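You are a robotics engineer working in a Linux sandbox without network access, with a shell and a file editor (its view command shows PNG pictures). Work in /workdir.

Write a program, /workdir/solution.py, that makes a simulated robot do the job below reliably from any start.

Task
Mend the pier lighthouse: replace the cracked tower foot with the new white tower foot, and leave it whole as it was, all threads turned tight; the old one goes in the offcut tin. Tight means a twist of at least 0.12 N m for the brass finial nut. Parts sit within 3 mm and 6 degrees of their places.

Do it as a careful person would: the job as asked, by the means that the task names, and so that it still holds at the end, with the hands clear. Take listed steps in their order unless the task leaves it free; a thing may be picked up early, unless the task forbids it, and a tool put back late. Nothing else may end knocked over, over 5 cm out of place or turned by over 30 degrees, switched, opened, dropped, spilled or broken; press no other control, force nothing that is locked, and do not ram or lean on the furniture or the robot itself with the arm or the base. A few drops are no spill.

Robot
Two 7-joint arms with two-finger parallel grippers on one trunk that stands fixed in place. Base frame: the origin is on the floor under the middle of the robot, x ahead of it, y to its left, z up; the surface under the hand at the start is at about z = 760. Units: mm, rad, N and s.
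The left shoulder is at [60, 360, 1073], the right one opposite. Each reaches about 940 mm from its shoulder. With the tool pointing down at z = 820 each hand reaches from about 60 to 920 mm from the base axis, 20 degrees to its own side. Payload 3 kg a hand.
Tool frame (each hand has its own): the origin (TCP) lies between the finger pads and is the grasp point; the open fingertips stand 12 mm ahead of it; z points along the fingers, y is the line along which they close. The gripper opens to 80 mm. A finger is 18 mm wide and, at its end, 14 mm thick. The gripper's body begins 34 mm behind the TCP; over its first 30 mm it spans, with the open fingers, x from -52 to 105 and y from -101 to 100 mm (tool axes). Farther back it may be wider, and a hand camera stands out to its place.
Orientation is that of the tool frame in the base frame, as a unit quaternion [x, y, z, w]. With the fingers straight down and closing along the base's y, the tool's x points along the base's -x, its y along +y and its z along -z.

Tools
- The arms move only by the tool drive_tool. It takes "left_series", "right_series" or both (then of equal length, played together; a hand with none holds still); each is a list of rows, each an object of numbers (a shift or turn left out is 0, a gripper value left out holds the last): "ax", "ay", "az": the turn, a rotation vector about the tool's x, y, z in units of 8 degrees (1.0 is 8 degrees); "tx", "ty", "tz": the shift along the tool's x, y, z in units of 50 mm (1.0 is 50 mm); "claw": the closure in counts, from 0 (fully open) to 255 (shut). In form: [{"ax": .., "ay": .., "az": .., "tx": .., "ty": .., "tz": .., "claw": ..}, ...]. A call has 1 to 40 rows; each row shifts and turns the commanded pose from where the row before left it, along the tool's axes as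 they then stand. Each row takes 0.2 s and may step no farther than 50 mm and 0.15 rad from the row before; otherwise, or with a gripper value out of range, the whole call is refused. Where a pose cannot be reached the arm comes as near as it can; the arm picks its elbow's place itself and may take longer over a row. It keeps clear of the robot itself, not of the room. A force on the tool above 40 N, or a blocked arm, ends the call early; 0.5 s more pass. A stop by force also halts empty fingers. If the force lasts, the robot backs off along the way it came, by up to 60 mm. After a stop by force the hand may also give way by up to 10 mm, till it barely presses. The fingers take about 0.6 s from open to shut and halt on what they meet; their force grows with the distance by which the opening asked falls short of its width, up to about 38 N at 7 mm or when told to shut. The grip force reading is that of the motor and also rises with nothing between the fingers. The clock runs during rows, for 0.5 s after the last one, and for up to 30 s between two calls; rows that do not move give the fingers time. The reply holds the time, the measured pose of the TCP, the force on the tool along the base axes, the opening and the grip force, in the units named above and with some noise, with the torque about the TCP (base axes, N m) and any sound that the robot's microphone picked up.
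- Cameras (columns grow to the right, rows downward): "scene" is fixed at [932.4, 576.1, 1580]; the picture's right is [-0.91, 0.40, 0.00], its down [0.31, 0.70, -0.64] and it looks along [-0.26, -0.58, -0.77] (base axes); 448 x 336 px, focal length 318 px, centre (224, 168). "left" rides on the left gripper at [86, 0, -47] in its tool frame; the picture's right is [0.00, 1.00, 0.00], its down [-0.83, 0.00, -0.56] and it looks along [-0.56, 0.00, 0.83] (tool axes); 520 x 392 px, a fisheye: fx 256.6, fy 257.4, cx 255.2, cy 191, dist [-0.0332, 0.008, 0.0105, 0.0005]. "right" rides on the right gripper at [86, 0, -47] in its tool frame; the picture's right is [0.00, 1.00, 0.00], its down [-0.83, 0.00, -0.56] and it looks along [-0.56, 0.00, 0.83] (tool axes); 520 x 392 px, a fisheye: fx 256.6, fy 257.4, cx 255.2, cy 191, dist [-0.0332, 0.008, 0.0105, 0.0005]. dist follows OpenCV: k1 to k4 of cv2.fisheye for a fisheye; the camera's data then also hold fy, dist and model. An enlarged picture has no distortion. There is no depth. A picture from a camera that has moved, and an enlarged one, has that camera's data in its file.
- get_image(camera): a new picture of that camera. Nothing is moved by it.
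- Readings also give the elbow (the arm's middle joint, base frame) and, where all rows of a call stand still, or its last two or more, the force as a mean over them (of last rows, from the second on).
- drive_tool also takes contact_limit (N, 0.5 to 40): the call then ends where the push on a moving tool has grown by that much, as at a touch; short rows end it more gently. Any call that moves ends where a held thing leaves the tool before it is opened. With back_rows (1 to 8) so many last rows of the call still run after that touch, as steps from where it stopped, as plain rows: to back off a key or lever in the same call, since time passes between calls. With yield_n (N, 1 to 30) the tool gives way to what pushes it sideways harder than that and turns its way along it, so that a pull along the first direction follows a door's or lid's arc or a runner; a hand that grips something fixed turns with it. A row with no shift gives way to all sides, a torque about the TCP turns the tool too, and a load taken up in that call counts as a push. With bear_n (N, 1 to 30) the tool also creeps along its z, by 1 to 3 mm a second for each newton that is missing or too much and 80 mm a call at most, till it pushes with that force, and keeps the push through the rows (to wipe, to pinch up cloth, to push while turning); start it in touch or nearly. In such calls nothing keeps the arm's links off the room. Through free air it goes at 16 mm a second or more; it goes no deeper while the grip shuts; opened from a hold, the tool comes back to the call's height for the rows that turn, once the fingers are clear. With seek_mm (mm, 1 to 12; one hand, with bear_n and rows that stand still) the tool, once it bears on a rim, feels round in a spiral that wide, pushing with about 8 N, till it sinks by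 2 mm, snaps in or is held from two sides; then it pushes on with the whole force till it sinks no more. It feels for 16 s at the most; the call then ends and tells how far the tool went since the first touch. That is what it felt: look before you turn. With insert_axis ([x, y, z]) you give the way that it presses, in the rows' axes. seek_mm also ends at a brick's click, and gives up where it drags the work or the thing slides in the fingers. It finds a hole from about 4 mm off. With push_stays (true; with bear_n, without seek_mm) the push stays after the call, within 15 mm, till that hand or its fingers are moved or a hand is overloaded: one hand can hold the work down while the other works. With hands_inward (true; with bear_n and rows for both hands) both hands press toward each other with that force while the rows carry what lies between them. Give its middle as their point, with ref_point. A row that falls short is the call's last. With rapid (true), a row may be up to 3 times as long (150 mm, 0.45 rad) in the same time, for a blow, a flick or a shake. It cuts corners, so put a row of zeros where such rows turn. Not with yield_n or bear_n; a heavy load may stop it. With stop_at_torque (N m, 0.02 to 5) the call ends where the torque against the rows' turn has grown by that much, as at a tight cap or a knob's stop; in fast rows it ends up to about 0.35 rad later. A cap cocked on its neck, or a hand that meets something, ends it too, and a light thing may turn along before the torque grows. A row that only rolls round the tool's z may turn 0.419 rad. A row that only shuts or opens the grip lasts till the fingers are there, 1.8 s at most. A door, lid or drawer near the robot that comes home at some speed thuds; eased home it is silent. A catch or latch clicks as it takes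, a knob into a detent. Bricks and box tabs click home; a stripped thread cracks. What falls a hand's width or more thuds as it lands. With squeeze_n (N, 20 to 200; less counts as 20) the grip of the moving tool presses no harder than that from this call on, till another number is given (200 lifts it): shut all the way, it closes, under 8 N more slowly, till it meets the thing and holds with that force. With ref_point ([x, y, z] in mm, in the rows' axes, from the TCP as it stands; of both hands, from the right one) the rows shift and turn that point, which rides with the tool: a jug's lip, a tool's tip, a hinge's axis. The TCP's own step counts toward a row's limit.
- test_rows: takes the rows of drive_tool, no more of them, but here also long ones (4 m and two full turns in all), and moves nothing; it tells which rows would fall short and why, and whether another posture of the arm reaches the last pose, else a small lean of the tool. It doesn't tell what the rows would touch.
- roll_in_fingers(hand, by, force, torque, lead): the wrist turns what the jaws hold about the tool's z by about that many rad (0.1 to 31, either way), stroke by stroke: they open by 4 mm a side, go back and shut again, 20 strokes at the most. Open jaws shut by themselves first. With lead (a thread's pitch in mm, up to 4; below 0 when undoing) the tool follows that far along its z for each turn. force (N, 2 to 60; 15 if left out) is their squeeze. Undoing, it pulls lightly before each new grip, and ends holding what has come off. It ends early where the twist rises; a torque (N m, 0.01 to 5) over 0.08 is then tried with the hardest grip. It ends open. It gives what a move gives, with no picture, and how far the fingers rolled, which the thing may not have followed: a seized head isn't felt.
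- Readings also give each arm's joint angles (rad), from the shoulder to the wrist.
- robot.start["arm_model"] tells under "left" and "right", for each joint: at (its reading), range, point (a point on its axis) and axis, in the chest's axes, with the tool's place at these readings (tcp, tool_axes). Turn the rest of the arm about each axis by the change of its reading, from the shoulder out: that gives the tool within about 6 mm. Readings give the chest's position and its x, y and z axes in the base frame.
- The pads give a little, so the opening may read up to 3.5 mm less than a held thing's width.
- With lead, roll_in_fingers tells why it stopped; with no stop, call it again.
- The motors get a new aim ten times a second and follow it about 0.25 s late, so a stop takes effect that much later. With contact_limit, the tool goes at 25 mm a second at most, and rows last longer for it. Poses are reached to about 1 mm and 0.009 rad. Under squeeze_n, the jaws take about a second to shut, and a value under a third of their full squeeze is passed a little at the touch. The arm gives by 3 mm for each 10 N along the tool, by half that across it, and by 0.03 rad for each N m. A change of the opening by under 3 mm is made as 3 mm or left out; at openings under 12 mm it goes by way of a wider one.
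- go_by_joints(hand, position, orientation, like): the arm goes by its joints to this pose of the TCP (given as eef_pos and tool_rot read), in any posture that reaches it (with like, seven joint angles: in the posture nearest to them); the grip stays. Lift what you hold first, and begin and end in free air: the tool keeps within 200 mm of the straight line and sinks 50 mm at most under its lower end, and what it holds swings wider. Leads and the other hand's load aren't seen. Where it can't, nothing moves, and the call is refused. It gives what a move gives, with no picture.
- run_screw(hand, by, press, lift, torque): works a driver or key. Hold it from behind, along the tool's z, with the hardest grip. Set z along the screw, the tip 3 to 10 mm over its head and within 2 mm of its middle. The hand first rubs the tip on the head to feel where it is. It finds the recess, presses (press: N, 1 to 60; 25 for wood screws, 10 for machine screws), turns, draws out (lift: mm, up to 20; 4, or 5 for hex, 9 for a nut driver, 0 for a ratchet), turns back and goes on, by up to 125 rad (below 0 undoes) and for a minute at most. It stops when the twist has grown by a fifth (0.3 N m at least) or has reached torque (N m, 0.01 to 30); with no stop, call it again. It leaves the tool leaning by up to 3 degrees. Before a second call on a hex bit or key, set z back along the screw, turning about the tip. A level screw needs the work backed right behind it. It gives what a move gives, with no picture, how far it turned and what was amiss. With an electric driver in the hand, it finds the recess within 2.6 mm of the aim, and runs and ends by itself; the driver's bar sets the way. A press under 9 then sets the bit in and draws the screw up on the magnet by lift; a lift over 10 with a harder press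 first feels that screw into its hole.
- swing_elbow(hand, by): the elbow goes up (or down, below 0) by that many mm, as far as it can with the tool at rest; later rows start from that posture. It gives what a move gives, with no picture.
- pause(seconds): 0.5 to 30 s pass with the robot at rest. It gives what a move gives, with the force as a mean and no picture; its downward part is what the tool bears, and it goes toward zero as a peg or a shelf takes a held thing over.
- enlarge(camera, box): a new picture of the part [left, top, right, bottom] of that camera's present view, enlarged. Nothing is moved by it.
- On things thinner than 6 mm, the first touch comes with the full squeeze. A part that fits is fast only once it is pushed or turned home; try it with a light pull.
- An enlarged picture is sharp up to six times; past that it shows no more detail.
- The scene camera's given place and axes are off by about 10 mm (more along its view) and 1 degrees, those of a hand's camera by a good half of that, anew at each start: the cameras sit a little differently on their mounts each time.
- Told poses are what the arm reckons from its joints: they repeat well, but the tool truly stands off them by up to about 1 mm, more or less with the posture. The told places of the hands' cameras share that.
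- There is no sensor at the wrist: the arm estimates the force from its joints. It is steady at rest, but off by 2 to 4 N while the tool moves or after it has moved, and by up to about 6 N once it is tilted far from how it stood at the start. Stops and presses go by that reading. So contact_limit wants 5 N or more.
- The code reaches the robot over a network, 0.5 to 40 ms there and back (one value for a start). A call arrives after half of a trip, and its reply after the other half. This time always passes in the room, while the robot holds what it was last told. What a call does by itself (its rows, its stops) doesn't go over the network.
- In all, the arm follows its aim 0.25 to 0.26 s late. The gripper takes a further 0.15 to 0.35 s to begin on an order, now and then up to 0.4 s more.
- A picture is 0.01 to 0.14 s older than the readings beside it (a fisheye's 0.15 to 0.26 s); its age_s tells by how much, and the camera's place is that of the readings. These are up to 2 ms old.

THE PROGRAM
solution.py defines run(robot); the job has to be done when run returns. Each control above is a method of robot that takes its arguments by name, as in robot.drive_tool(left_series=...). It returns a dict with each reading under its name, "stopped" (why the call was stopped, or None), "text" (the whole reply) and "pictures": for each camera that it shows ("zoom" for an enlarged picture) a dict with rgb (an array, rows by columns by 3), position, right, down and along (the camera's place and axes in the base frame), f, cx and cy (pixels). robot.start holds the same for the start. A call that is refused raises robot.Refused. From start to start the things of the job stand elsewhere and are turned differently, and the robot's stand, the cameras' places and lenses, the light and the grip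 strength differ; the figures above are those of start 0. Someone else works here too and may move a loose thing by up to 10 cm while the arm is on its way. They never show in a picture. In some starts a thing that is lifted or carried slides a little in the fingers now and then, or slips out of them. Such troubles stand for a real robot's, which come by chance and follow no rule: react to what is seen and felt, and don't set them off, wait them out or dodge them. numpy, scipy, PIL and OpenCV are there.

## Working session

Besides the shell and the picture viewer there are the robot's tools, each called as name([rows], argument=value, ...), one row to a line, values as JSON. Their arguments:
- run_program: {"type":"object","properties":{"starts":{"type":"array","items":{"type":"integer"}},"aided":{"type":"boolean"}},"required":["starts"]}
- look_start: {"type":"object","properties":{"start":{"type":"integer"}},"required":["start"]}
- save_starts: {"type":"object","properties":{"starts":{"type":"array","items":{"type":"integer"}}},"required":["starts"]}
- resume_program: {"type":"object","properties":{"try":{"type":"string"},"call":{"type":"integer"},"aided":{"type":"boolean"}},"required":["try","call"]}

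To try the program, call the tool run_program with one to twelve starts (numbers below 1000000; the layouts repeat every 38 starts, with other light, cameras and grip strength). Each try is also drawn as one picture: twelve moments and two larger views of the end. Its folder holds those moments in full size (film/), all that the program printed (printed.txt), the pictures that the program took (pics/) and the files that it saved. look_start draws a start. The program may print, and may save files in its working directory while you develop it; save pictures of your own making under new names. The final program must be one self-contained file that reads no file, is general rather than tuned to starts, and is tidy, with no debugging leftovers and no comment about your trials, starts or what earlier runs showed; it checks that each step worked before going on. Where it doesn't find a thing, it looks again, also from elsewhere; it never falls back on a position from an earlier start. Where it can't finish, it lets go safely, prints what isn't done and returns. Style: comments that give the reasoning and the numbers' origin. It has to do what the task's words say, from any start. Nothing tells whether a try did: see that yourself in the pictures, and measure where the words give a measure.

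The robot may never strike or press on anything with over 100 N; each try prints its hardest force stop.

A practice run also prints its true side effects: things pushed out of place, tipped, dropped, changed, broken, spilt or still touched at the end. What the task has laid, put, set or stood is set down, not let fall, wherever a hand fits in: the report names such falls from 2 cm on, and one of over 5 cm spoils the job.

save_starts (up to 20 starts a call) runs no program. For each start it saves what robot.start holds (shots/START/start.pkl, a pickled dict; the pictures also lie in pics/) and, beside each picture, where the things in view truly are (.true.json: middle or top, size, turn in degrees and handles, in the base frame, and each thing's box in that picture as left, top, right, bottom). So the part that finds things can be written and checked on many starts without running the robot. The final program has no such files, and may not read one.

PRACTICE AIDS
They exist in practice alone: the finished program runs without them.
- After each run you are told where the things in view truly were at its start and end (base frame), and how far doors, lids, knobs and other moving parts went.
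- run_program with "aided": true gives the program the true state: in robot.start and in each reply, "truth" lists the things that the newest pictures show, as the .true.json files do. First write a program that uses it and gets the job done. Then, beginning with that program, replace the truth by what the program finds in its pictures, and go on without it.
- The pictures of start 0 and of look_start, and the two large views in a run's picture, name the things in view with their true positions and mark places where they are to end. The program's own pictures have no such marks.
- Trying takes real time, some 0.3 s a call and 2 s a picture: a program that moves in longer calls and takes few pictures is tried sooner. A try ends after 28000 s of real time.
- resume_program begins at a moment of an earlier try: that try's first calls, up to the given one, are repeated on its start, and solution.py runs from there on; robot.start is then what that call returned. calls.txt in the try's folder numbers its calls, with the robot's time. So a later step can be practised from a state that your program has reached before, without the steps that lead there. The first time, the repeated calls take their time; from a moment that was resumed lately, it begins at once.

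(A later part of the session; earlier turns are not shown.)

```bash
cd /workdir && grep -v '^$' runs/015_start101/printed.txt | cut -c1-260 | tail -12; echo; grep -E 'JUMP|SLID|MOVED' runs/015_start*/printed.txt | cut -c1-220
```

```text
   s.park(arm, NUT)
    ~~~~~~^^^^^^^^^^
  File "solution.py", line 508, in park
    s.set_down(arm, part, pos, yaw); b.places[part] = pos[:2]; s.yaws[part] = yaw; s.say('parked', part.name, pos, np.degrees(yaw), c, s.xy(part))
    ~~~~~~~~~~^^^^^^^^^^^^^^^^^^^^^
  File "solution.py", line 510, in set_down
    rot = facing(yaw, part.lean); assert arm.travel(pos + 10 * UP, rot, pos), ('no way', pos, yaw); s.inhand(arm, part)
                                                                                                    ~~~~~~~~^^^^^^^^^^^
  File "solution.py", line 516, in inhand
    s.r.tag = 'dropped'; arm.rise(CLEAR); arm.look(); s.r.get_image(camera='scene'); print(s.r.truth[NAMES[part]]); raise Trouble('dropped')
                                                                                                                    ^^^^^^^^^^^^^^^^^^^^^^^^
<run_path>.Trouble: dropped

runs/015_start100/printed.txt:  ** SLID 131 lantern [-2.29 -0.09  2.78] 3 25.1
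runs/015_start100/printed.txt:  ** SLID 167 red tower top [-0.85 -0.1   1.94] 0 33.5
runs/015_start100/printed.txt:  ** SLID 190 cracked foot [0.72 0.39 2.59] 0 40.0
runs/015_start100/printed.txt:  ** SLID 304 lantern [-1.87 -0.12  3.18] 4 25.1
runs/015_start101/printed.txt:  ** JUMP 92 lifted brass finial nut [434.0, -188.0, 918.0] [ 435. -188.  945.] -24.0 -20.0 17 tcp [433.6, -187.9, 970.0]
runs/015_start101/printed.txt:  ** JUMP 93 lifted brass finial nut [435.0, -188.0, 945.0] [ 435. -189.  918.] -20.0 -13.0 38 tcp [433.6, -187.9, 970.0]
runs/015_start101/printed.txt:  ** JUMP 94 lifted brass finial nut [435.0, -189.0, 918.0] [ 351. -150.  771.] -13.0 152.0 94 tcp [437.0, -197.6, 970.3]
runs/015_start101/printed.txt:  ** JUMP 95 lifted brass finial nut [351.0, -150.0, 771.0] [ 341. -154.  774.] 152.0 102.0 52 tcp [437.0, -197.6, 970.3]
runs/015_start101/printed.txt:  ** JUMP 96 lifted brass finial nut [341.0, -154.0, 774.0] [ 304. -193.  768.] 102.0 -7.0 134 tcp [566.4, -244.4, 1020.3]
runs/015_start101/printed.txt:  ** SLID 98 finial nut [ -78.68 -216.92   17.62] 134 0.0
runs/015_start102/printed.txt:  ** JUMP 29 calib tiny tow tractor [847.0, -165.0, 763.0] [ 857. -145.  764.] -90.0 -90.0 0 tcp [662.7, -142.5, 944.6]
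runs/015_start102/printed.txt:  ** JUMP 30 calib tiny tow tractor [857.0, -145.0, 764.0] [ 847. -165.  763.] -90.0 -90.0 0 tcp [663.0, -142.0, 945.0]
runs/015_start102/printed.txt:  ** JUMP 31 calib tiny tow tractor [857.0, -145.0, 764.0] [ 847. -165.  763.] -90.0 -90.0 0 tcp [662.9, -142.1, 945.0]
runs/015_start102/printed.txt:  ** JUMP 43 undo1 tiny tow tractor [857.0, -145.0, 764.0] [ 847. -165.  763.] -90.0 -90.0 0 tcp [663.3, -142.2, 908.9]
runs/015_start102/printed.txt:  ** JUMP 43 undo1 sprue stub [851.0, -176.0, 762.0] [ 864. -173.  762.] -90.0 -90.0 0 tcp [663.3, -142.2, 908.9]
runs/015_start102/printed.txt:  ** JUMP 44 undo1 sprue stub [864.0, -173.0, 762.0] [ 851. -176.  762.] -90.0 -90.0 0 tcp [660.6, -143.1, 910.5]
runs/015_start102/printed.txt:  ** JUMP 45 undo1 sprue stub [864.0, -173.0, 762.0] [ 851. -176.  762.] -90.0 -90.0 0 tcp [660.6, -143.0, 910.7]
runs/015_start102/printed.txt:  ** JUMP 46 undo1 sprue stub [864.0, -173.0, 762.0] [ 851. -176.  762.] -90.0 -90.0 0 tcp [661.2, -142.7, 911.5]
runs/015_start102/printed.txt:  ** JUMP 47 undo1 sprue stub [864.0, -173.0, 762.0] [ 851. -176.  762.] -90.0 -90.0 0 tcp [660.9, -142.3, 911.1]
runs/015_start102/printed.txt:  ** JUMP 48 undo2 sprue stub [864.0, -173.0, 762.0] [ 851. -176.  762.] -90.0 -90.0 0 tcp [660.9, -143.0, 910.7]
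runs/015_start102/printed.txt:  ** JUMP 49 undo2 sprue stub [864.0, -173.0, 762.0] [ 851. -176.  762.] -90.0 -90.0 0 tcp [660.9, -143.0, 910.7]
runs/015_start102/printed.txt:  ** JUMP 50 undo2 sprue stub [864.0, -173.0, 762.0] [ 851. -176.  762.] -90.0 -90.0 0 tcp [660.8, -143.9, 910.7]
runs/015_start102/printed.txt:  ** JUMP 51 undo2 sprue stub [864.0, -173.0, 762.0] [ 851. -176.  762.] -90.0 -90.0 0 tcp [661.0, -143.9, 910.8]
runs/015_start102/printed.txt:  ** JUMP 52 undo2 sprue stub [864.0, -173.0, 762.0] [ 851. -176.  762.] -90.0 -90.0 0 tcp [660.0, -143.8, 911.6]
runs/015_start102/printed.txt:  ** JUMP 53 undo2 sprue stub [864.0, -173.0, 762.0] [ 851. -176.  762.] -90.0 -90.0 0 tcp [660.6, -143.9, 911.1]
runs/015_start102/printed.txt:  ** JUMP 54 undo3 sprue stub [864.0, -173.0, 762.0] [ 851. -176.  762.] -90.0 -90.0 0 tcp [660.8, -143.9, 910.5]
runs/015_start102/printed.txt:  ** JUMP 55 undo3 sprue stub [864.0, -173.0, 762.0] [ 851. -176.  762.] -90.0 -90.0 0 tcp [660.8, -143.9, 910.5]
runs/015_start102/printed.txt:  ** JUMP 56 undo3 sprue stub [864.0, -173.0, 762.0] [ 851. -176.  762.] -90.0 -90.0 0 tcp [660.9, -143.8, 911.6]
runs/015_start102/printed.txt:  ** JUMP 57 undo3 sprue stub [864.0, -173.0, 762.0] [ 851. -176.  762.] -90.0 -90.0 0 tcp [660.2, -143.9, 911.4]
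runs/015_start102/printed.txt:  ** JUMP 58 undo3 sprue stub [864.0, -173.0, 762.0] [ 851. -176.  762.] -90.0 -90.0 0 tcp [660.0, -143.7, 912.5]
runs/015_start102/printed.txt:  ** JUMP 59 undo3 sprue stub [864.0, -173.0, 762.0] [ 851. -176.  762.] -90.0 -90.0 0 tcp [660.2, -145.5, 911.7]
runs/015_start102/printed.txt:  ** JUMP 60 undo4 sprue stub [864.0, -173.0, 762.0] [ 851. -176.  762.] -90.0 -90.0 0 tcp [660.0, -145.0, 911.8]
runs/015_start102/printed.txt:  ** JUMP 61 undo4 sprue stub [864.0, -173.0, 762.0] [ 851. -176.  762.] -90.0 -90.0 0 tcp [660.0, -145.0, 911.8]
runs/015_start102/printed.txt:  ** JUMP 62 undo4 sprue stub [864.0, -173.0, 762.0] [ 851. -176.  762.] -90.0 -90.0 0 tcp [660.0, -145.0, 911.7]
runs/015_start102/printed.txt:  ** JUMP 63 undo4 sprue stub [864.0, -173.0, 762.0] [ 851. -176.  762.] -90.0 -90.0 0 tcp [660.7, -144.7, 911.8]
runs/015_start102/printed.txt:  ** JUMP 64 undo4 sprue stub [864.0, -173.0, 762.0] [ 851. -176.  762.] -90.0 -90.0 0 tcp [660.1, -144.4, 913.1]
runs/015_start102/printed.txt:  ** JUMP 65 undo4 sprue stub [864.0, -173.0, 762.0] [ 851. -176.  762.] -90.0 -90.0 0 tcp [660.2, -144.6, 911.8]
runs/015_start102/printed.txt:  ** JUMP 66 undo5 sprue stub [864.0, -173.0, 762.0] [ 851. -176.  762.] -90.0 -90.0 0 tcp [660.2, -144.8, 912.2]
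runs/015_start102/printed.txt:  ** JUMP 67 undo5 sprue stub [864.0, -173.0, 762.0] [ 851. -176.  762.] -90.0 -90.0 0 tcp [660.2, -144.8, 912.2]
runs/015_start102/printed.txt:  ** JUMP 68 undo5 sprue stub [864.0, -173.0, 762.0] [ 851. -176.  762.] -90.0 -90.0 0 tcp [659.0, -145.7, 912.0]
runs/015_start102/printed.txt:  ** JUMP 69 undo5 sprue stub [864.0, -173.0, 762.0] [ 851. -176.  762.] -90.0 -90.0 0 tcp [659.2, -145.7, 912.2]
runs/015_start102/printed.txt:  ** JUMP 70 undo5 sprue stub [864.0, -173.0, 762.0] [ 851. -176.  762.] -90.0 -90.0 0 tcp [658.6, -145.4, 913.2]
runs/015_start102/printed.txt:  ** JUMP 71 undo5 sprue stub [864.0, -173.0, 762.0] [ 851. -176.  762.] -90.0 -90.0 0 tcp [658.6, -145.4, 912.8]
runs/015_start102/printed.txt:  ** JUMP 72 undo6 sprue stub [864.0, -173.0, 762.0] [ 851. -176.  762.] -90.0 -90.0 0 tcp [658.8, -145.8, 912.7]
runs/015_start102/printed.txt:  ** JUMP 73 undo6 sprue stub [864.0, -173.0, 762.0] [ 851. -176.  762.] -90.0 -90.0 0 tcp [658.8, -145.8, 912.7]
runs/015_start102/printed.txt:  ** JUMP 74 undo6 sprue stub [864.0, -173.0, 762.0] [ 851. -176.  762.] -90.0 -90.0 0 tcp [658.0, -145.6, 913.7]
runs/015_start102/printed.txt:  ** JUMP 75 undo6 sprue stub [864.0, -173.0, 762.0] [ 851. -176.  762.] -90.0 -90.0 0 tcp [658.1, -145.5, 913.7]
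runs/015_start102/printed.txt:  ** JUMP 76 undo6 sprue stub [864.0, -173.0, 762.0] [ 851. -176.  762.] -90.0 -90.0 0 tcp [658.4, -145.8, 914.4]
runs/015_start102/printed.txt:  ** JUMP 77 undo6 sprue stub [864.0, -173.0, 762.0] [ 851. -176.  762.] -90.0 -90.0 0 tcp [658.5, -145.7, 912.9]
runs/015_start102/printed.txt:  ** JUMP 78 undo7 sprue stub [864.0, -173.0, 762.0] [ 851. -176.  762.] -90.0 -90.0 0 tcp [658.4, -145.5, 913.1]
runs/015_start102/printed.txt:  ** JUMP 79 undo7 sprue stub [864.0, -173.0, 762.0] [ 851. -176.  762.] -90.0 -90.0 0 tcp [658.4, -145.5, 913.1]
runs/015_start102/printed.txt:  ** JUMP 80 undo7 sprue stub [864.0, -173.0, 762.0] [ 851. -176.  762.] -90.0 -90.0 0 tcp [658.1, -146.9, 913.9]
runs/015_start102/printed.txt:  ** JUMP 81 undo7 sprue stub [864.0, -173.0, 762.0] [ 851. -176.  762.] -90.0 -90.0 0 tcp [658.3, -146.9, 914.0]
runs/015_start102/printed.txt:  ** JUMP 82 undo7 sprue stub [864.0, -173.0, 762.0] [ 851. -176.  762.] -90.0 -90.0 0 tcp [657.4, -146.8, 914.5]
runs/015_start102/printed.txt:  ** JUMP 83 undo7 sprue stub [864.0, -173.0, 762.0] [ 851. -176.  762.] -90.0 -90.0 0 tcp [657.8, -147.0, 914.2]
runs/015_start102/printed.txt:  ** JUMP 84 undo8 sprue stub [864.0, -173.0, 762.0] [ 851. -176.  762.] -90.0 -90.0 0 tcp [657.9, -147.3, 913.8]
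runs/015_start102/printed.txt:  ** JUMP 85 undo8 sprue stub [864.0, -173.0, 762.0] [ 851. -176.  762.] -90.0 -90.0 0 tcp [657.9, -147.3, 913.8]
runs/015_start102/printed.txt:  ** JUMP 86 undo8 sprue stub [864.0, -173.0, 762.0] [ 851. -176.  762.] -90.0 -90.0 0 tcp [658.1, -147.1, 914.9]
runs/015_start102/printed.txt:  ** JUMP 87 undo8 sprue stub [864.0, -173.0, 762.0] [ 851. -176.  762.] -90.0 -90.0 0 tcp [658.1, -147.1, 914.9]
runs/015_start102/printed.txt:  ** JUMP 88 undo8 sprue stub [864.0, -173.0, 762.0] [ 851. -176.  762.] -90.0 -90.0 0 tcp [657.2, -146.8, 915.1]
runs/015_start102/printed.txt:  ** JUMP 89 undo8 sprue stub [864.0, -173.0, 762.0] [ 851. -176.  762.] -90.0 -90.0 0 tcp [657.7, -147.2, 921.2]
runs/015_start102/printed.txt:  ** JUMP 90 lifted sprue stub [864.0, -173.0, 762.0] [ 851. -176.  762.] -90.0 -90.0 0 tcp [657.6, -147.0, 921.4]
runs/015_start102/printed.txt:  ** JUMP 220 held new foot sprue stub [864.0, -173.0, 762.0] [ 851. -176.  762.] -90.0 -90.0 0 tcp [689.5, -154.8, 944.7]
runs/015_start102/printed.txt:  ** JUMP 220 held new foot tiny tow tractor [847.0, -165.0, 763.0] [ 857. -145.  764.] -90.0 -90.0 0 tcp [689.5, -154.8, 944.7]
runs/015_start102/printed.txt:  ** JUMP 220 held new foot sprue stub [864.0, -173.0, 762.0] [ 858. -135.  762.] -90.0 -90.0 0 tcp [689.5, -154.8, 944.7]
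runs/015_start102/printed.txt:  ** JUMP 221 held new foot tiny tow tractor [857.0, -145.0, 764.0] [ 847. -165.  763.] -90.0 -90.0 0 tcp [657.9, -148.2, 945.1]
runs/015_start102/printed.txt:  ** JUMP 221 held new foot sprue stub [858.0, -135.0, 762.0] [ 851. -176.  762.] -90.0 -90.0 0 tcp [657.9, -148.2, 945.1]
runs/015_start102/printed.txt:  ** JUMP 222 held new foot tiny tow tractor [857.0, -145.0, 764.0] [ 847. -165.  763.] -90.0 -90.0 0 tcp [656.6, -147.5, 939.1]
runs/015_start102/printed.txt:  ** JUMP 222 held new foot sprue stub [858.0, -135.0, 762.0] [ 851. -176.  762.] -90.0 -90.0 0 tcp [656.6, -147.5, 939.1]
runs/015_start102/printed.txt:  ** JUMP 223 held new foot tiny tow tractor [857.0, -145.0, 764.0] [ 847. -165.  763.] -90.0 -90.0 0 tcp [656.9, -148.1, 935.0]
runs/015_start102/printed.txt:  ** JUMP 223 held new foot sprue stub [858.0, -135.0, 762.0] [ 851. -176.  762.] -90.0 -90.0 0 tcp [656.9, -148.1, 935.0]
runs/015_start102/printed.txt:  ** JUMP 224 held new foot tiny tow tractor [857.0, -145.0, 764.0] [ 847. -165.  763.] -90.0 -90.0 0 tcp [656.9, -148.0, 937.0]
runs/015_start102/printed.txt:  ** JUMP 224 held new foot sprue stub [858.0, -135.0, 762.0] [ 851. -176.  762.] -90.0 -90.0 0 tcp [656.9, -148.0, 937.0]
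runs/015_start102/printed.txt:  ** JUMP 225 held new foot tiny tow tractor [857.0, -145.0, 764.0] [ 847. -165.  763.] -90.0 -90.0 0 tcp [657.2, -148.2, 934.9]
runs/015_start102/printed.txt:  ** JUMP 225 held new foot sprue stub [858.0, -135.0, 762.0] [ 851. -176.  762.] -90.0 -90.0 0 tcp [657.2, -148.2, 934.9]
runs/015_start102/printed.txt:  ** JUMP 226 held new foot tiny tow tractor [857.0, -145.0, 764.0] [ 847. -165.  763.] -90.0 -90.0 0 tcp [657.6, -148.2, 944.6]
runs/015_start102/printed.txt:  ** JUMP 226 held new foot sprue stub [858.0, -135.0, 762.0] [ 851. -176.  762.] -90.0 -90.0 0 tcp [657.6, -148.2, 944.6]
runs/015_start102/printed.txt:  ** JUMP 227 held new foot tiny tow tractor [857.0, -145.0, 764.0] [ 847. -165.  763.] -90.0 -90.0 0 tcp [657.4, -147.4, 939.4]
runs/015_start102/printed.txt:  ** JUMP 227 held new foot sprue stub [858.0, -135.0, 762.0] [ 851. -176.  762.] -90.0 -90.0 0 tcp [657.4, -147.4, 939.4]
runs/015_start102/printed.txt:  ** JUMP 228 held new foot tiny tow tractor [857.0, -145.0, 764.0] [ 847. -165.  763.] -90.0 -90.0 0 tcp [658.9, -148.9, 927.7]
runs/015_start102/printed.txt:  ** JUMP 228 held new foot sprue stub [858.0, -135.0, 762.0] [ 851. -176.  762.] -90.0 -90.0 0 tcp [658.9, -148.9, 927.7]
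runs/015_start102/printed.txt:  ** JUMP 229 held new foot tiny tow tractor [857.0, -145.0, 764.0] [ 847. -165.  763.] -90.0 -90.0 0 tcp [658.6, -148.6, 923.6]
runs/015_start102/printed.txt:  ** JUMP 229 held new foot sprue stub [858.0, -135.0, 762.0] [ 851. -176.  762.] -90.0 -90.0 0 tcp [658.6, -148.6, 923.6]
runs/015_start102/printed.txt:  ** JUMP 230 held new foot tiny tow tractor [857.0, -145.0, 764.0] [ 847. -165.  763.] -90.0 -90.0 0 tcp [658.2, -147.9, 927.2]
runs/015_start102/printed.txt:  ** JUMP 230 held new foot sprue stub [858.0, -135.0, 762.0] [ 851. -176.  762.] -90.0 -90.0 0 tcp [658.2, -147.9, 927.2]
runs/015_start102/printed.txt:  ** JUMP 231 held new foot tiny tow tractor [857.0, -145.0, 764.0] [ 847. -165.  763.] -90.0 -90.0 0 tcp [658.6, -148.3, 923.6]
runs/015_start102/printed.txt:  ** JUMP 231 held new foot sprue stub [858.0, -135.0, 762.0] [ 851. -176.  762.] -90.0 -90.0 0 tcp [658.6, -148.3, 923.6]
runs/015_start102/printed.txt:  ** JUMP 232 held new foot white tower foot [659.0, -149.0, 912.0] [ 656. -148.  800.] -24.0 -48.0 0 tcp [658.6, -148.4, 923.6]
runs/015_start102/printed.txt:  ** JUMP 232 held new foot tiny tow tractor [857.0, -145.0, 764.0] [ 847. -165.  763.] -90.0 -90.0 0 tcp [658.6, -148.4, 923.6]
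runs/015_start102/printed.txt:  ** JUMP 232 held new foot sprue stub [858.0, -135.0, 762.0] [ 851. -176.  762.] -90.0 -90.0 0 tcp [658.6, -148.4, 923.6]
runs/015_start102/printed.txt:  ** JUMP 233 held new foot tiny tow tractor [857.0, -145.0, 764.0] [ 847. -165.  763.] -90.0 -90.0 0 tcp [658.3, -148.3, 935.1]
runs/015_start102/printed.txt:  ** JUMP 233 held new foot sprue stub [858.0, -135.0, 762.0] [ 851. -176.  762.] -90.0 -90.0 0 tcp [658.3, -148.3, 935.1]
runs/015_start102/printed.txt:  ** JUMP 234 on new foot tiny tow tractor [857.0, -145.0, 764.0] [ 847. -165.  763.] -90.0 -90.0 0 tcp [658.2, -148.3, 935.0]
runs/015_start102/printed.txt:  ** JUMP 234 on new foot sprue stub [858.0, -135.0, 762.0] [ 851. -176.  762.] -90.0 -90.0 0 tcp [658.2, -148.3, 935.0]
runs/015_start103/printed.txt:  ** SLID 244 red tower top [-2.66 -0.57  3.39] 1 32.7
runs/015_start103/printed.txt:  ** SLID 319 roof [-2.61  0.58  2.77] 3 32.2
runs/015_start104/printed.txt:  ** SLID 94 finial nut [-1.88 -1.45 -0.8 ] 1 18.9
runs/015_start104/printed.txt:  ** SLID 194 cracked foot [-0.99  0.8  -2.02] 0 40.2
runs/015_start106/printed.txt:  ** SLID 295 lantern [ 1.66 -0.6   1.  ] 0 25.0
runs/015_start107/printed.txt:  ** SLID 167 red tower top [-2.72  0.16  1.02] 5 33.5
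< truncated lines 114-1668 >
...0.0 0 tcp [786.2, -192.4, 912.3]
runs/015_start131/printed.txt:  ** JUMP 451 do5 tiny tow tractor [593.0, -155.0, 764.0] [ 603. -135.  763.] 90.0 90.0 0 tcp [786.7, -193.5, 911.0]
runs/015_start131/printed.txt:  ** JUMP 451 do5 sprue stub [599.0, -124.0, 762.0] [ 592. -165.  762.] 90.0 90.0 0 tcp [786.7, -193.5, 911.0]
runs/015_start131/printed.txt:  ** JUMP 452 do5 tiny tow tractor [593.0, -155.0, 764.0] [ 603. -135.  763.] 90.0 90.0 0 tcp [786.4, -193.0, 910.9]
runs/015_start131/printed.txt:  ** JUMP 452 do5 sprue stub [599.0, -124.0, 762.0] [ 592. -165.  762.] 90.0 90.0 0 tcp [786.4, -193.0, 910.9]
runs/015_start131/printed.txt:  ** JUMP 453 do5 tiny tow tractor [593.0, -155.0, 764.0] [ 603. -135.  763.] 90.0 90.0 0 tcp [786.4, -193.7, 910.3]
runs/015_start131/printed.txt:  ** JUMP 453 do5 sprue stub [599.0, -124.0, 762.0] [ 592. -165.  762.] 90.0 90.0 0 tcp [786.4, -193.7, 910.3]
runs/015_start131/printed.txt:  ** JUMP 454 do5 tiny tow tractor [593.0, -155.0, 764.0] [ 603. -135.  763.] 90.0 90.0 0 tcp [787.2, -193.2, 911.1]
runs/015_start131/printed.txt:  ** JUMP 454 do5 sprue stub [599.0, -124.0, 762.0] [ 592. -165.  762.] 90.0 90.0 0 tcp [787.2, -193.2, 911.1]
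runs/015_start131/printed.txt:  ** JUMP 455 do6 tiny tow tractor [593.0, -155.0, 764.0] [ 603. -135.  763.] 90.0 90.0 0 tcp [787.2, -193.3, 911.2]
runs/015_start131/printed.txt:  ** JUMP 455 do6 sprue stub [599.0, -124.0, 762.0] [ 592. -165.  762.] 90.0 90.0 0 tcp [787.2, -193.3, 911.2]
runs/015_start131/printed.txt:  ** JUMP 456 do6 tiny tow tractor [593.0, -155.0, 764.0] [ 603. -135.  763.] 90.0 90.0 0 tcp [787.2, -193.3, 911.2]
runs/015_start131/printed.txt:  ** JUMP 456 do6 sprue stub [599.0, -124.0, 762.0] [ 592. -165.  762.] 90.0 90.0 0 tcp [787.2, -193.3, 911.2]
runs/015_start131/printed.txt:  ** JUMP 457 do6 tiny tow tractor [593.0, -155.0, 764.0] [ 603. -135.  763.] 90.0 90.0 0 tcp [786.9, -194.3, 910.2]
runs/015_start131/printed.txt:  ** JUMP 457 do6 sprue stub [599.0, -124.0, 762.0] [ 592. -165.  762.] 90.0 90.0 0 tcp [786.9, -194.3, 910.2]
runs/015_start131/printed.txt:  ** JUMP 458 do6 tiny tow tractor [593.0, -155.0, 764.0] [ 603. -135.  763.] 90.0 90.0 0 tcp [786.4, -193.7, 910.6]
runs/015_start131/printed.txt:  ** JUMP 458 do6 sprue stub [599.0, -124.0, 762.0] [ 592. -165.  762.] 90.0 90.0 0 tcp [786.4, -193.7, 910.6]
runs/015_start131/printed.txt:  ** JUMP 459 do6 tiny tow tractor [593.0, -155.0, 764.0] [ 603. -135.  763.] 90.0 90.0 0 tcp [786.4, -194.2, 909.6]
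runs/015_start131/printed.txt:  ** JUMP 459 do6 sprue stub [599.0, -124.0, 762.0] [ 592. -165.  762.] 90.0 90.0 0 tcp [786.4, -194.2, 909.6]
runs/015_start131/printed.txt:  ** JUMP 460 do6 tiny tow tractor [593.0, -155.0, 764.0] [ 603. -135.  763.] 90.0 90.0 0 tcp [787.0, -193.7, 911.3]
runs/015_start131/printed.txt:  ** JUMP 460 do6 sprue stub [599.0, -124.0, 762.0] [ 592. -165.  762.] 90.0 90.0 0 tcp [787.0, -193.7, 911.3]
runs/015_start131/printed.txt:  ** JUMP 461 snug1 open tiny tow tractor [593.0, -155.0, 764.0] [ 603. -135.  763.] 90.0 90.0 0 tcp [786.3, -194.0, 910.6]
runs/015_start131/printed.txt:  ** JUMP 461 snug1 open sprue stub [599.0, -124.0, 762.0] [ 592. -165.  762.] 90.0 90.0 0 tcp [786.3, -194.0, 910.6]
runs/015_start131/printed.txt:  ** JUMP 462 snug1 open tiny tow tractor [593.0, -155.0, 764.0] [ 603. -135.  763.] 90.0 90.0 0 tcp [786.3, -194.0, 910.6]
runs/015_start131/printed.txt:  ** JUMP 462 snug1 open sprue stub [599.0, -124.0, 762.0] [ 592. -165.  762.] 90.0 90.0 0 tcp [786.3, -194.0, 910.6]
runs/015_start131/printed.txt:  ** JUMP 463 snug1 open tiny tow tractor [593.0, -155.0, 764.0] [ 603. -135.  763.] 90.0 90.0 0 tcp [788.2, -193.7, 909.5]
runs/015_start131/printed.txt:  ** JUMP 463 snug1 open sprue stub [599.0, -124.0, 762.0] [ 592. -165.  762.] 90.0 90.0 0 tcp [788.2, -193.7, 909.5]
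runs/015_start131/printed.txt:  ** JUMP 464 snug1 open tiny tow tractor [593.0, -155.0, 764.0] [ 603. -135.  763.] 90.0 90.0 0 tcp [788.0, -193.3, 909.4]
runs/015_start131/printed.txt:  ** JUMP 464 snug1 open sprue stub [599.0, -124.0, 762.0] [ 592. -165.  762.] 90.0 90.0 0 tcp [788.0, -193.3, 909.4]
runs/015_start131/printed.txt:  ** JUMP 465 snug1 open tiny tow tractor [593.0, -155.0, 764.0] [ 603. -135.  763.] 90.0 90.0 0 tcp [788.3, -193.3, 909.5]
runs/015_start131/printed.txt:  ** JUMP 465 snug1 open sprue stub [599.0, -124.0, 762.0] [ 592. -165.  762.] 90.0 90.0 0 tcp [788.3, -193.3, 909.5]
runs/015_start131/printed.txt:  ** JUMP 466 snug1 open tiny tow tractor [593.0, -155.0, 764.0] [ 603. -135.  763.] 90.0 90.0 0 tcp [788.2, -193.8, 909.5]
runs/015_start131/printed.txt:  ** JUMP 466 snug1 open sprue stub [599.0, -124.0, 762.0] [ 592. -165.  762.] 90.0 90.0 0 tcp [788.2, -193.8, 909.5]
runs/015_start131/printed.txt:  ** JUMP 467 snug1 tiny tow tractor [593.0, -155.0, 764.0] [ 603. -135.  763.] 90.0 90.0 0 tcp [788.3, -193.8, 909.5]
runs/015_start131/printed.txt:  ** JUMP 467 snug1 sprue stub [599.0, -124.0, 762.0] [ 592. -165.  762.] 90.0 90.0 0 tcp [788.3, -193.8, 909.5]
runs/015_start131/printed.txt:  ** JUMP 468 snug1 tiny tow tractor [593.0, -155.0, 764.0] [ 603. -135.  763.] 90.0 90.0 0 tcp [788.3, -193.8, 909.5]
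runs/015_start131/printed.txt:  ** JUMP 468 snug1 sprue stub [599.0, -124.0, 762.0] [ 592. -165.  762.] 90.0 90.0 0 tcp [788.3, -193.8, 909.5]
runs/015_start131/printed.txt:  ** JUMP 469 snug1 tiny tow tractor [593.0, -155.0, 764.0] [ 603. -135.  763.] 90.0 90.0 0 tcp [788.4, -193.8, 909.4]
runs/015_start131/printed.txt:  ** JUMP 469 snug1 sprue stub [599.0, -124.0, 762.0] [ 592. -165.  762.] 90.0 90.0 0 tcp [788.4, -193.8, 909.4]
runs/015_start131/printed.txt:  ** JUMP 470 snug1 tiny tow tractor [593.0, -155.0, 764.0] [ 603. -135.  763.] 90.0 90.0 0 tcp [788.4, -193.8, 909.4]
runs/015_start131/printed.txt:  ** JUMP 470 snug1 sprue stub [599.0, -124.0, 762.0] [ 592. -165.  762.] 90.0 90.0 0 tcp [788.4, -193.8, 909.4]
runs/015_start131/printed.txt:  ** JUMP 471 snug1 tiny tow tractor [593.0, -155.0, 764.0] [ 603. -135.  763.] 90.0 90.0 0 tcp [788.4, -193.8, 909.4]
runs/015_start131/printed.txt:  ** JUMP 471 snug1 sprue stub [599.0, -124.0, 762.0] [ 592. -165.  762.] 90.0 90.0 0 tcp [788.4, -193.8, 909.4]
runs/015_start131/printed.txt:  ** JUMP 472 snug1 tiny tow tractor [593.0, -155.0, 764.0] [ 603. -135.  763.] 90.0 90.0 0 tcp [788.0, -194.0, 909.1]
runs/015_start131/printed.txt:  ** JUMP 472 snug1 sprue stub [599.0, -124.0, 762.0] [ 592. -165.  762.] 90.0 90.0 0 tcp [788.0, -194.0, 909.1]
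runs/015_start131/printed.txt:  ** JUMP 473 snug1 tiny tow tractor [593.0, -155.0, 764.0] [ 603. -135.  763.] 90.0 90.0 0 tcp [788.0, -194.0, 909.1]
runs/015_start131/printed.txt:  ** JUMP 473 snug1 sprue stub [599.0, -124.0, 762.0] [ 592. -165.  762.] 90.0 90.0 0 tcp [788.0, -194.0, 909.1]
runs/015_start131/printed.txt:  ** JUMP 474 snug1 tiny tow tractor [593.0, -155.0, 764.0] [ 603. -135.  763.] 90.0 90.0 0 tcp [788.0, -194.0, 909.1]
runs/015_start131/printed.txt:  ** JUMP 474 snug1 sprue stub [599.0, -124.0, 762.0] [ 592. -165.  762.] 90.0 90.0 0 tcp [788.0, -194.0, 909.1]
runs/015_start131/printed.txt:  ** JUMP 475 snug1 tiny tow tractor [593.0, -155.0, 764.0] [ 603. -135.  763.] 90.0 90.0 0 tcp [787.9, -194.2, 909.1]
runs/015_start131/printed.txt:  ** JUMP 475 snug1 sprue stub [599.0, -124.0, 762.0] [ 592. -165.  762.] 90.0 90.0 0 tcp [787.9, -194.2, 909.1]
runs/015_start131/printed.txt:  ** JUMP 476 snug1 tiny tow tractor [593.0, -155.0, 764.0] [ 603. -135.  763.] 90.0 90.0 0 tcp [787.9, -194.2, 909.1]
runs/015_start131/printed.txt:  ** JUMP 476 snug1 sprue stub [599.0, -124.0, 762.0] [ 592. -165.  762.] 90.0 90.0 0 tcp [787.9, -194.2, 909.1]
runs/015_start131/printed.txt:  ** JUMP 477 snug1 tiny tow tractor [593.0, -155.0, 764.0] [ 603. -135.  763.] 90.0 90.0 0 tcp [787.9, -194.2, 909.1]
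runs/015_start131/printed.txt:  ** JUMP 477 snug1 sprue stub [599.0, -124.0, 762.0] [ 592. -165.  762.] 90.0 90.0 0 tcp [787.9, -194.2, 909.1]
runs/015_start131/printed.txt:  ** JUMP 478 snug1 tiny tow tractor [593.0, -155.0, 764.0] [ 603. -135.  763.] 90.0 90.0 0 tcp [787.7, -194.3, 909.1]
runs/015_start131/printed.txt:  ** JUMP 478 snug1 sprue stub [599.0, -124.0, 762.0] [ 592. -165.  762.] 90.0 90.0 0 tcp [787.7, -194.3, 909.1]
runs/015_start131/printed.txt:  ** JUMP 479 snug1 tiny tow tractor [593.0, -155.0, 764.0] [ 603. -135.  763.] 90.0 90.0 0 tcp [787.7, -194.3, 909.1]
runs/015_start131/printed.txt:  ** JUMP 479 snug1 sprue stub [599.0, -124.0, 762.0] [ 592. -165.  762.] 90.0 90.0 0 tcp [787.7, -194.3, 909.1]
runs/015_start131/printed.txt:  ** JUMP 480 snug1 tiny tow tractor [593.0, -155.0, 764.0] [ 603. -135.  763.] 90.0 90.0 0 tcp [787.7, -194.3, 909.1]
runs/015_start131/printed.txt:  ** JUMP 480 snug1 sprue stub [599.0, -124.0, 762.0] [ 592. -165.  762.] 90.0 90.0 0 tcp [787.7, -194.3, 909.1]
runs/015_start131/printed.txt:  ** JUMP 481 snug1 tiny tow tractor [593.0, -155.0, 764.0] [ 603. -135.  763.] 90.0 90.0 0 tcp [787.8, -194.0, 909.1]
runs/015_start131/printed.txt:  ** JUMP 481 snug1 sprue stub [599.0, -124.0, 762.0] [ 592. -165.  762.] 90.0 90.0 0 tcp [787.8, -194.0, 909.1]
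runs/015_start131/printed.txt:  ** JUMP 482 snug1 tiny tow tractor [593.0, -155.0, 764.0] [ 603. -135.  763.] 90.0 90.0 0 tcp [787.6, -194.3, 909.0]
runs/015_start131/printed.txt:  ** JUMP 482 snug1 sprue stub [599.0, -124.0, 762.0] [ 592. -165.  762.] 90.0 90.0 0 tcp [787.6, -194.3, 909.0]
runs/015_start131/printed.txt:  ** JUMP 483 snug1 tiny tow tractor [593.0, -155.0, 764.0] [ 603. -135.  763.] 90.0 90.0 0 tcp [787.6, -194.3, 909.0]
runs/015_start131/printed.txt:  ** JUMP 483 snug1 sprue stub [599.0, -124.0, 762.0] [ 592. -165.  762.] 90.0 90.0 0 tcp [787.6, -194.3, 909.0]
runs/015_start131/printed.txt:  ** JUMP 484 snug1 tiny tow tractor [593.0, -155.0, 764.0] [ 603. -135.  763.] 90.0 90.0 0 tcp [787.5, -194.4, 909.1]
runs/015_start131/printed.txt:  ** JUMP 484 snug1 sprue stub [599.0, -124.0, 762.0] [ 592. -165.  762.] 90.0 90.0 0 tcp [787.5, -194.4, 909.1]
runs/015_start131/printed.txt:  ** JUMP 485 snug1 tiny tow tractor [593.0, -155.0, 764.0] [ 603. -135.  763.] 90.0 90.0 0 tcp [787.5, -194.4, 909.1]
runs/015_start131/printed.txt:  ** JUMP 485 snug1 sprue stub [599.0, -124.0, 762.0] [ 592. -165.  762.] 90.0 90.0 0 tcp [787.5, -194.4, 909.1]
runs/015_start131/printed.txt:  ** JUMP 486 snug1 tiny tow tractor [593.0, -155.0, 764.0] [ 603. -135.  763.] 90.0 90.0 0 tcp [787.5, -194.4, 909.1]
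runs/015_start131/printed.txt:  ** JUMP 486 snug1 sprue stub [599.0, -124.0, 762.0] [ 592. -165.  762.] 90.0 90.0 0 tcp [787.5, -194.4, 909.1]
runs/015_start131/printed.txt:  ** JUMP 487 snug1 tiny tow tractor [593.0, -155.0, 764.0] [ 603. -135.  763.] 90.0 90.0 0 tcp [787.9, -193.6, 909.0]
runs/015_start131/printed.txt:  ** JUMP 487 snug1 sprue stub [599.0, -124.0, 762.0] [ 592. -165.  762.] 90.0 90.0 0 tcp [787.9, -193.6, 909.0]
runs/015_start131/printed.txt:  ** JUMP 488 snug1 tiny tow tractor [593.0, -155.0, 764.0] [ 603. -135.  763.] 90.0 90.0 0 tcp [787.9, -193.6, 909.0]
runs/015_start131/printed.txt:  ** JUMP 488 snug1 sprue stub [599.0, -124.0, 762.0] [ 592. -165.  762.] 90.0 90.0 0 tcp [787.9, -193.6, 909.0]
runs/015_start131/printed.txt:  ** JUMP 489 snug1 tiny tow tractor [593.0, -155.0, 764.0] [ 603. -135.  763.] 90.0 90.0 0 tcp [787.9, -193.6, 909.0]
runs/015_start131/printed.txt:  ** JUMP 489 snug1 sprue stub [599.0, -124.0, 762.0] [ 592. -165.  762.] 90.0 90.0 0 tcp [787.9, -193.6, 909.0]
runs/015_start131/printed.txt:  ** JUMP 490 snug1 tiny tow tractor [593.0, -155.0, 764.0] [ 603. -135.  763.] 90.0 90.0 0 tcp [788.3, -193.3, 908.9]
runs/015_start131/printed.txt:  ** JUMP 490 snug1 sprue stub [599.0, -124.0, 762.0] [ 592. -165.  762.] 90.0 90.0 0 tcp [788.3, -193.3, 908.9]
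runs/015_start131/printed.txt:  ** JUMP 491 snug1 tiny tow tractor [593.0, -155.0, 764.0] [ 603. -135.  763.] 90.0 90.0 0 tcp [788.2, -193.5, 909.0]
runs/015_start131/printed.txt:  ** JUMP 491 snug1 sprue stub [599.0, -124.0, 762.0] [ 592. -165.  762.] 90.0 90.0 0 tcp [788.2, -193.5, 909.0]
runs/015_start131/printed.txt:  ** JUMP 492 snug1 tiny tow tractor [593.0, -155.0, 764.0] [ 603. -135.  763.] 90.0 90.0 0 tcp [788.2, -193.5, 909.0]
runs/015_start131/printed.txt:  ** JUMP 492 snug1 sprue stub [599.0, -124.0, 762.0] [ 592. -165.  762.] 90.0 90.0 0 tcp [788.2, -193.5, 909.0]
runs/015_start131/printed.txt:  ** JUMP 493 snug1 tiny tow tractor [593.0, -155.0, 764.0] [ 603. -135.  763.] 90.0 90.0 0 tcp [788.0, -194.2, 909.0]
runs/015_start131/printed.txt:  ** JUMP 493 snug1 sprue stub [599.0, -124.0, 762.0] [ 592. -165.  762.] 90.0 90.0 0 tcp [788.0, -194.2, 909.0]
runs/015_start131/printed.txt:  ** JUMP 494 snug1 tiny tow tractor [593.0, -155.0, 764.0] [ 603. -135.  763.] 90.0 90.0 0 tcp [788.0, -194.2, 909.0]
runs/015_start131/printed.txt:  ** JUMP 494 snug1 sprue stub [599.0, -124.0, 762.0] [ 592. -165.  762.] 90.0 90.0 0 tcp [788.0, -194.2, 909.0]
runs/015_start131/printed.txt:  ** JUMP 495 snug1 tiny tow tractor [593.0, -155.0, 764.0] [ 603. -135.  763.] 90.0 90.0 0 tcp [788.0, -194.2, 909.0]
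runs/015_start131/printed.txt:  ** JUMP 495 snug1 sprue stub [599.0, -124.0, 762.0] [ 592. -165.  762.] 90.0 90.0 0 tcp [788.0, -194.2, 909.0]
runs/015_start131/printed.txt:  ** JUMP 496 snug1 tiny tow tractor [593.0, -155.0, 764.0] [ 603. -135.  763.] 90.0 90.0 0 tcp [788.1, -194.4, 907.5]
runs/015_start131/printed.txt:  ** JUMP 496 snug1 sprue stub [599.0, -124.0, 762.0] [ 592. -165.  762.] 90.0 90.0 0 tcp [788.1, -194.4, 907.5]
runs/015_start131/printed.txt:  ** JUMP 497 snug1 tiny tow tractor [593.0, -155.0, 764.0] [ 603. -135.  763.] 90.0 90.0 0 tcp [788.1, -194.4, 907.5]
runs/015_start131/printed.txt:  ** JUMP 497 snug1 sprue stub [599.0, -124.0, 762.0] [ 592. -165.  762.] 90.0 90.0 0 tcp [788.1, -194.4, 907.5]
runs/015_start131/printed.txt:  ** JUMP 498 snug1 tiny tow tractor [593.0, -155.0, 764.0] [ 603. -135.  763.] 90.0 90.0 0 tcp [788.0, -194.5, 944.7]
runs/015_start131/printed.txt:  ** JUMP 498 snug1 sprue stub [599.0, -124.0, 762.0] [ 592. -165.  762.] 90.0 90.0 0 tcp [788.0, -194.5, 944.7]
runs/015_start131/printed.txt:  ** JUMP 499 end tiny tow tractor [593.0, -155.0, 764.0] [ 603. -135.  763.] 90.0 90.0 0 tcp [788.0, -194.4, 944.9]
runs/015_start131/printed.txt:  ** JUMP 499 end sprue stub [599.0, -124.0, 762.0] [ 592. -165.  762.] 90.0 90.0 0 tcp [788.0, -194.4, 944.9]
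runs/015_start131/printed.txt:  ** JUMP 500 end tiny tow tractor [593.0, -155.0, 764.0] [ 603. -135.  763.] 90.0 90.0 0 tcp [788.0, -194.4, 944.9]
runs/015_start131/printed.txt:  ** JUMP 500 end sprue stub [599.0, -124.0, 762.0] [ 592. -165.  762.] 90.0 90.0 0 tcp [788.0, -194.4, 944.9]
runs/015_start131/printed.txt:  ** JUMP 501 end tiny tow tractor [593.0, -155.0, 764.0] [ 603. -135.  763.] 90.0 90.0 0 tcp [787.8, -194.2, 1050.7]
runs/015_start131/printed.txt:  ** JUMP 501 end sprue stub [599.0, -124.0, 762.0] [ 592. -165.  762.] 90.0 90.0 0 tcp [787.8, -194.2, 1050.7]
```

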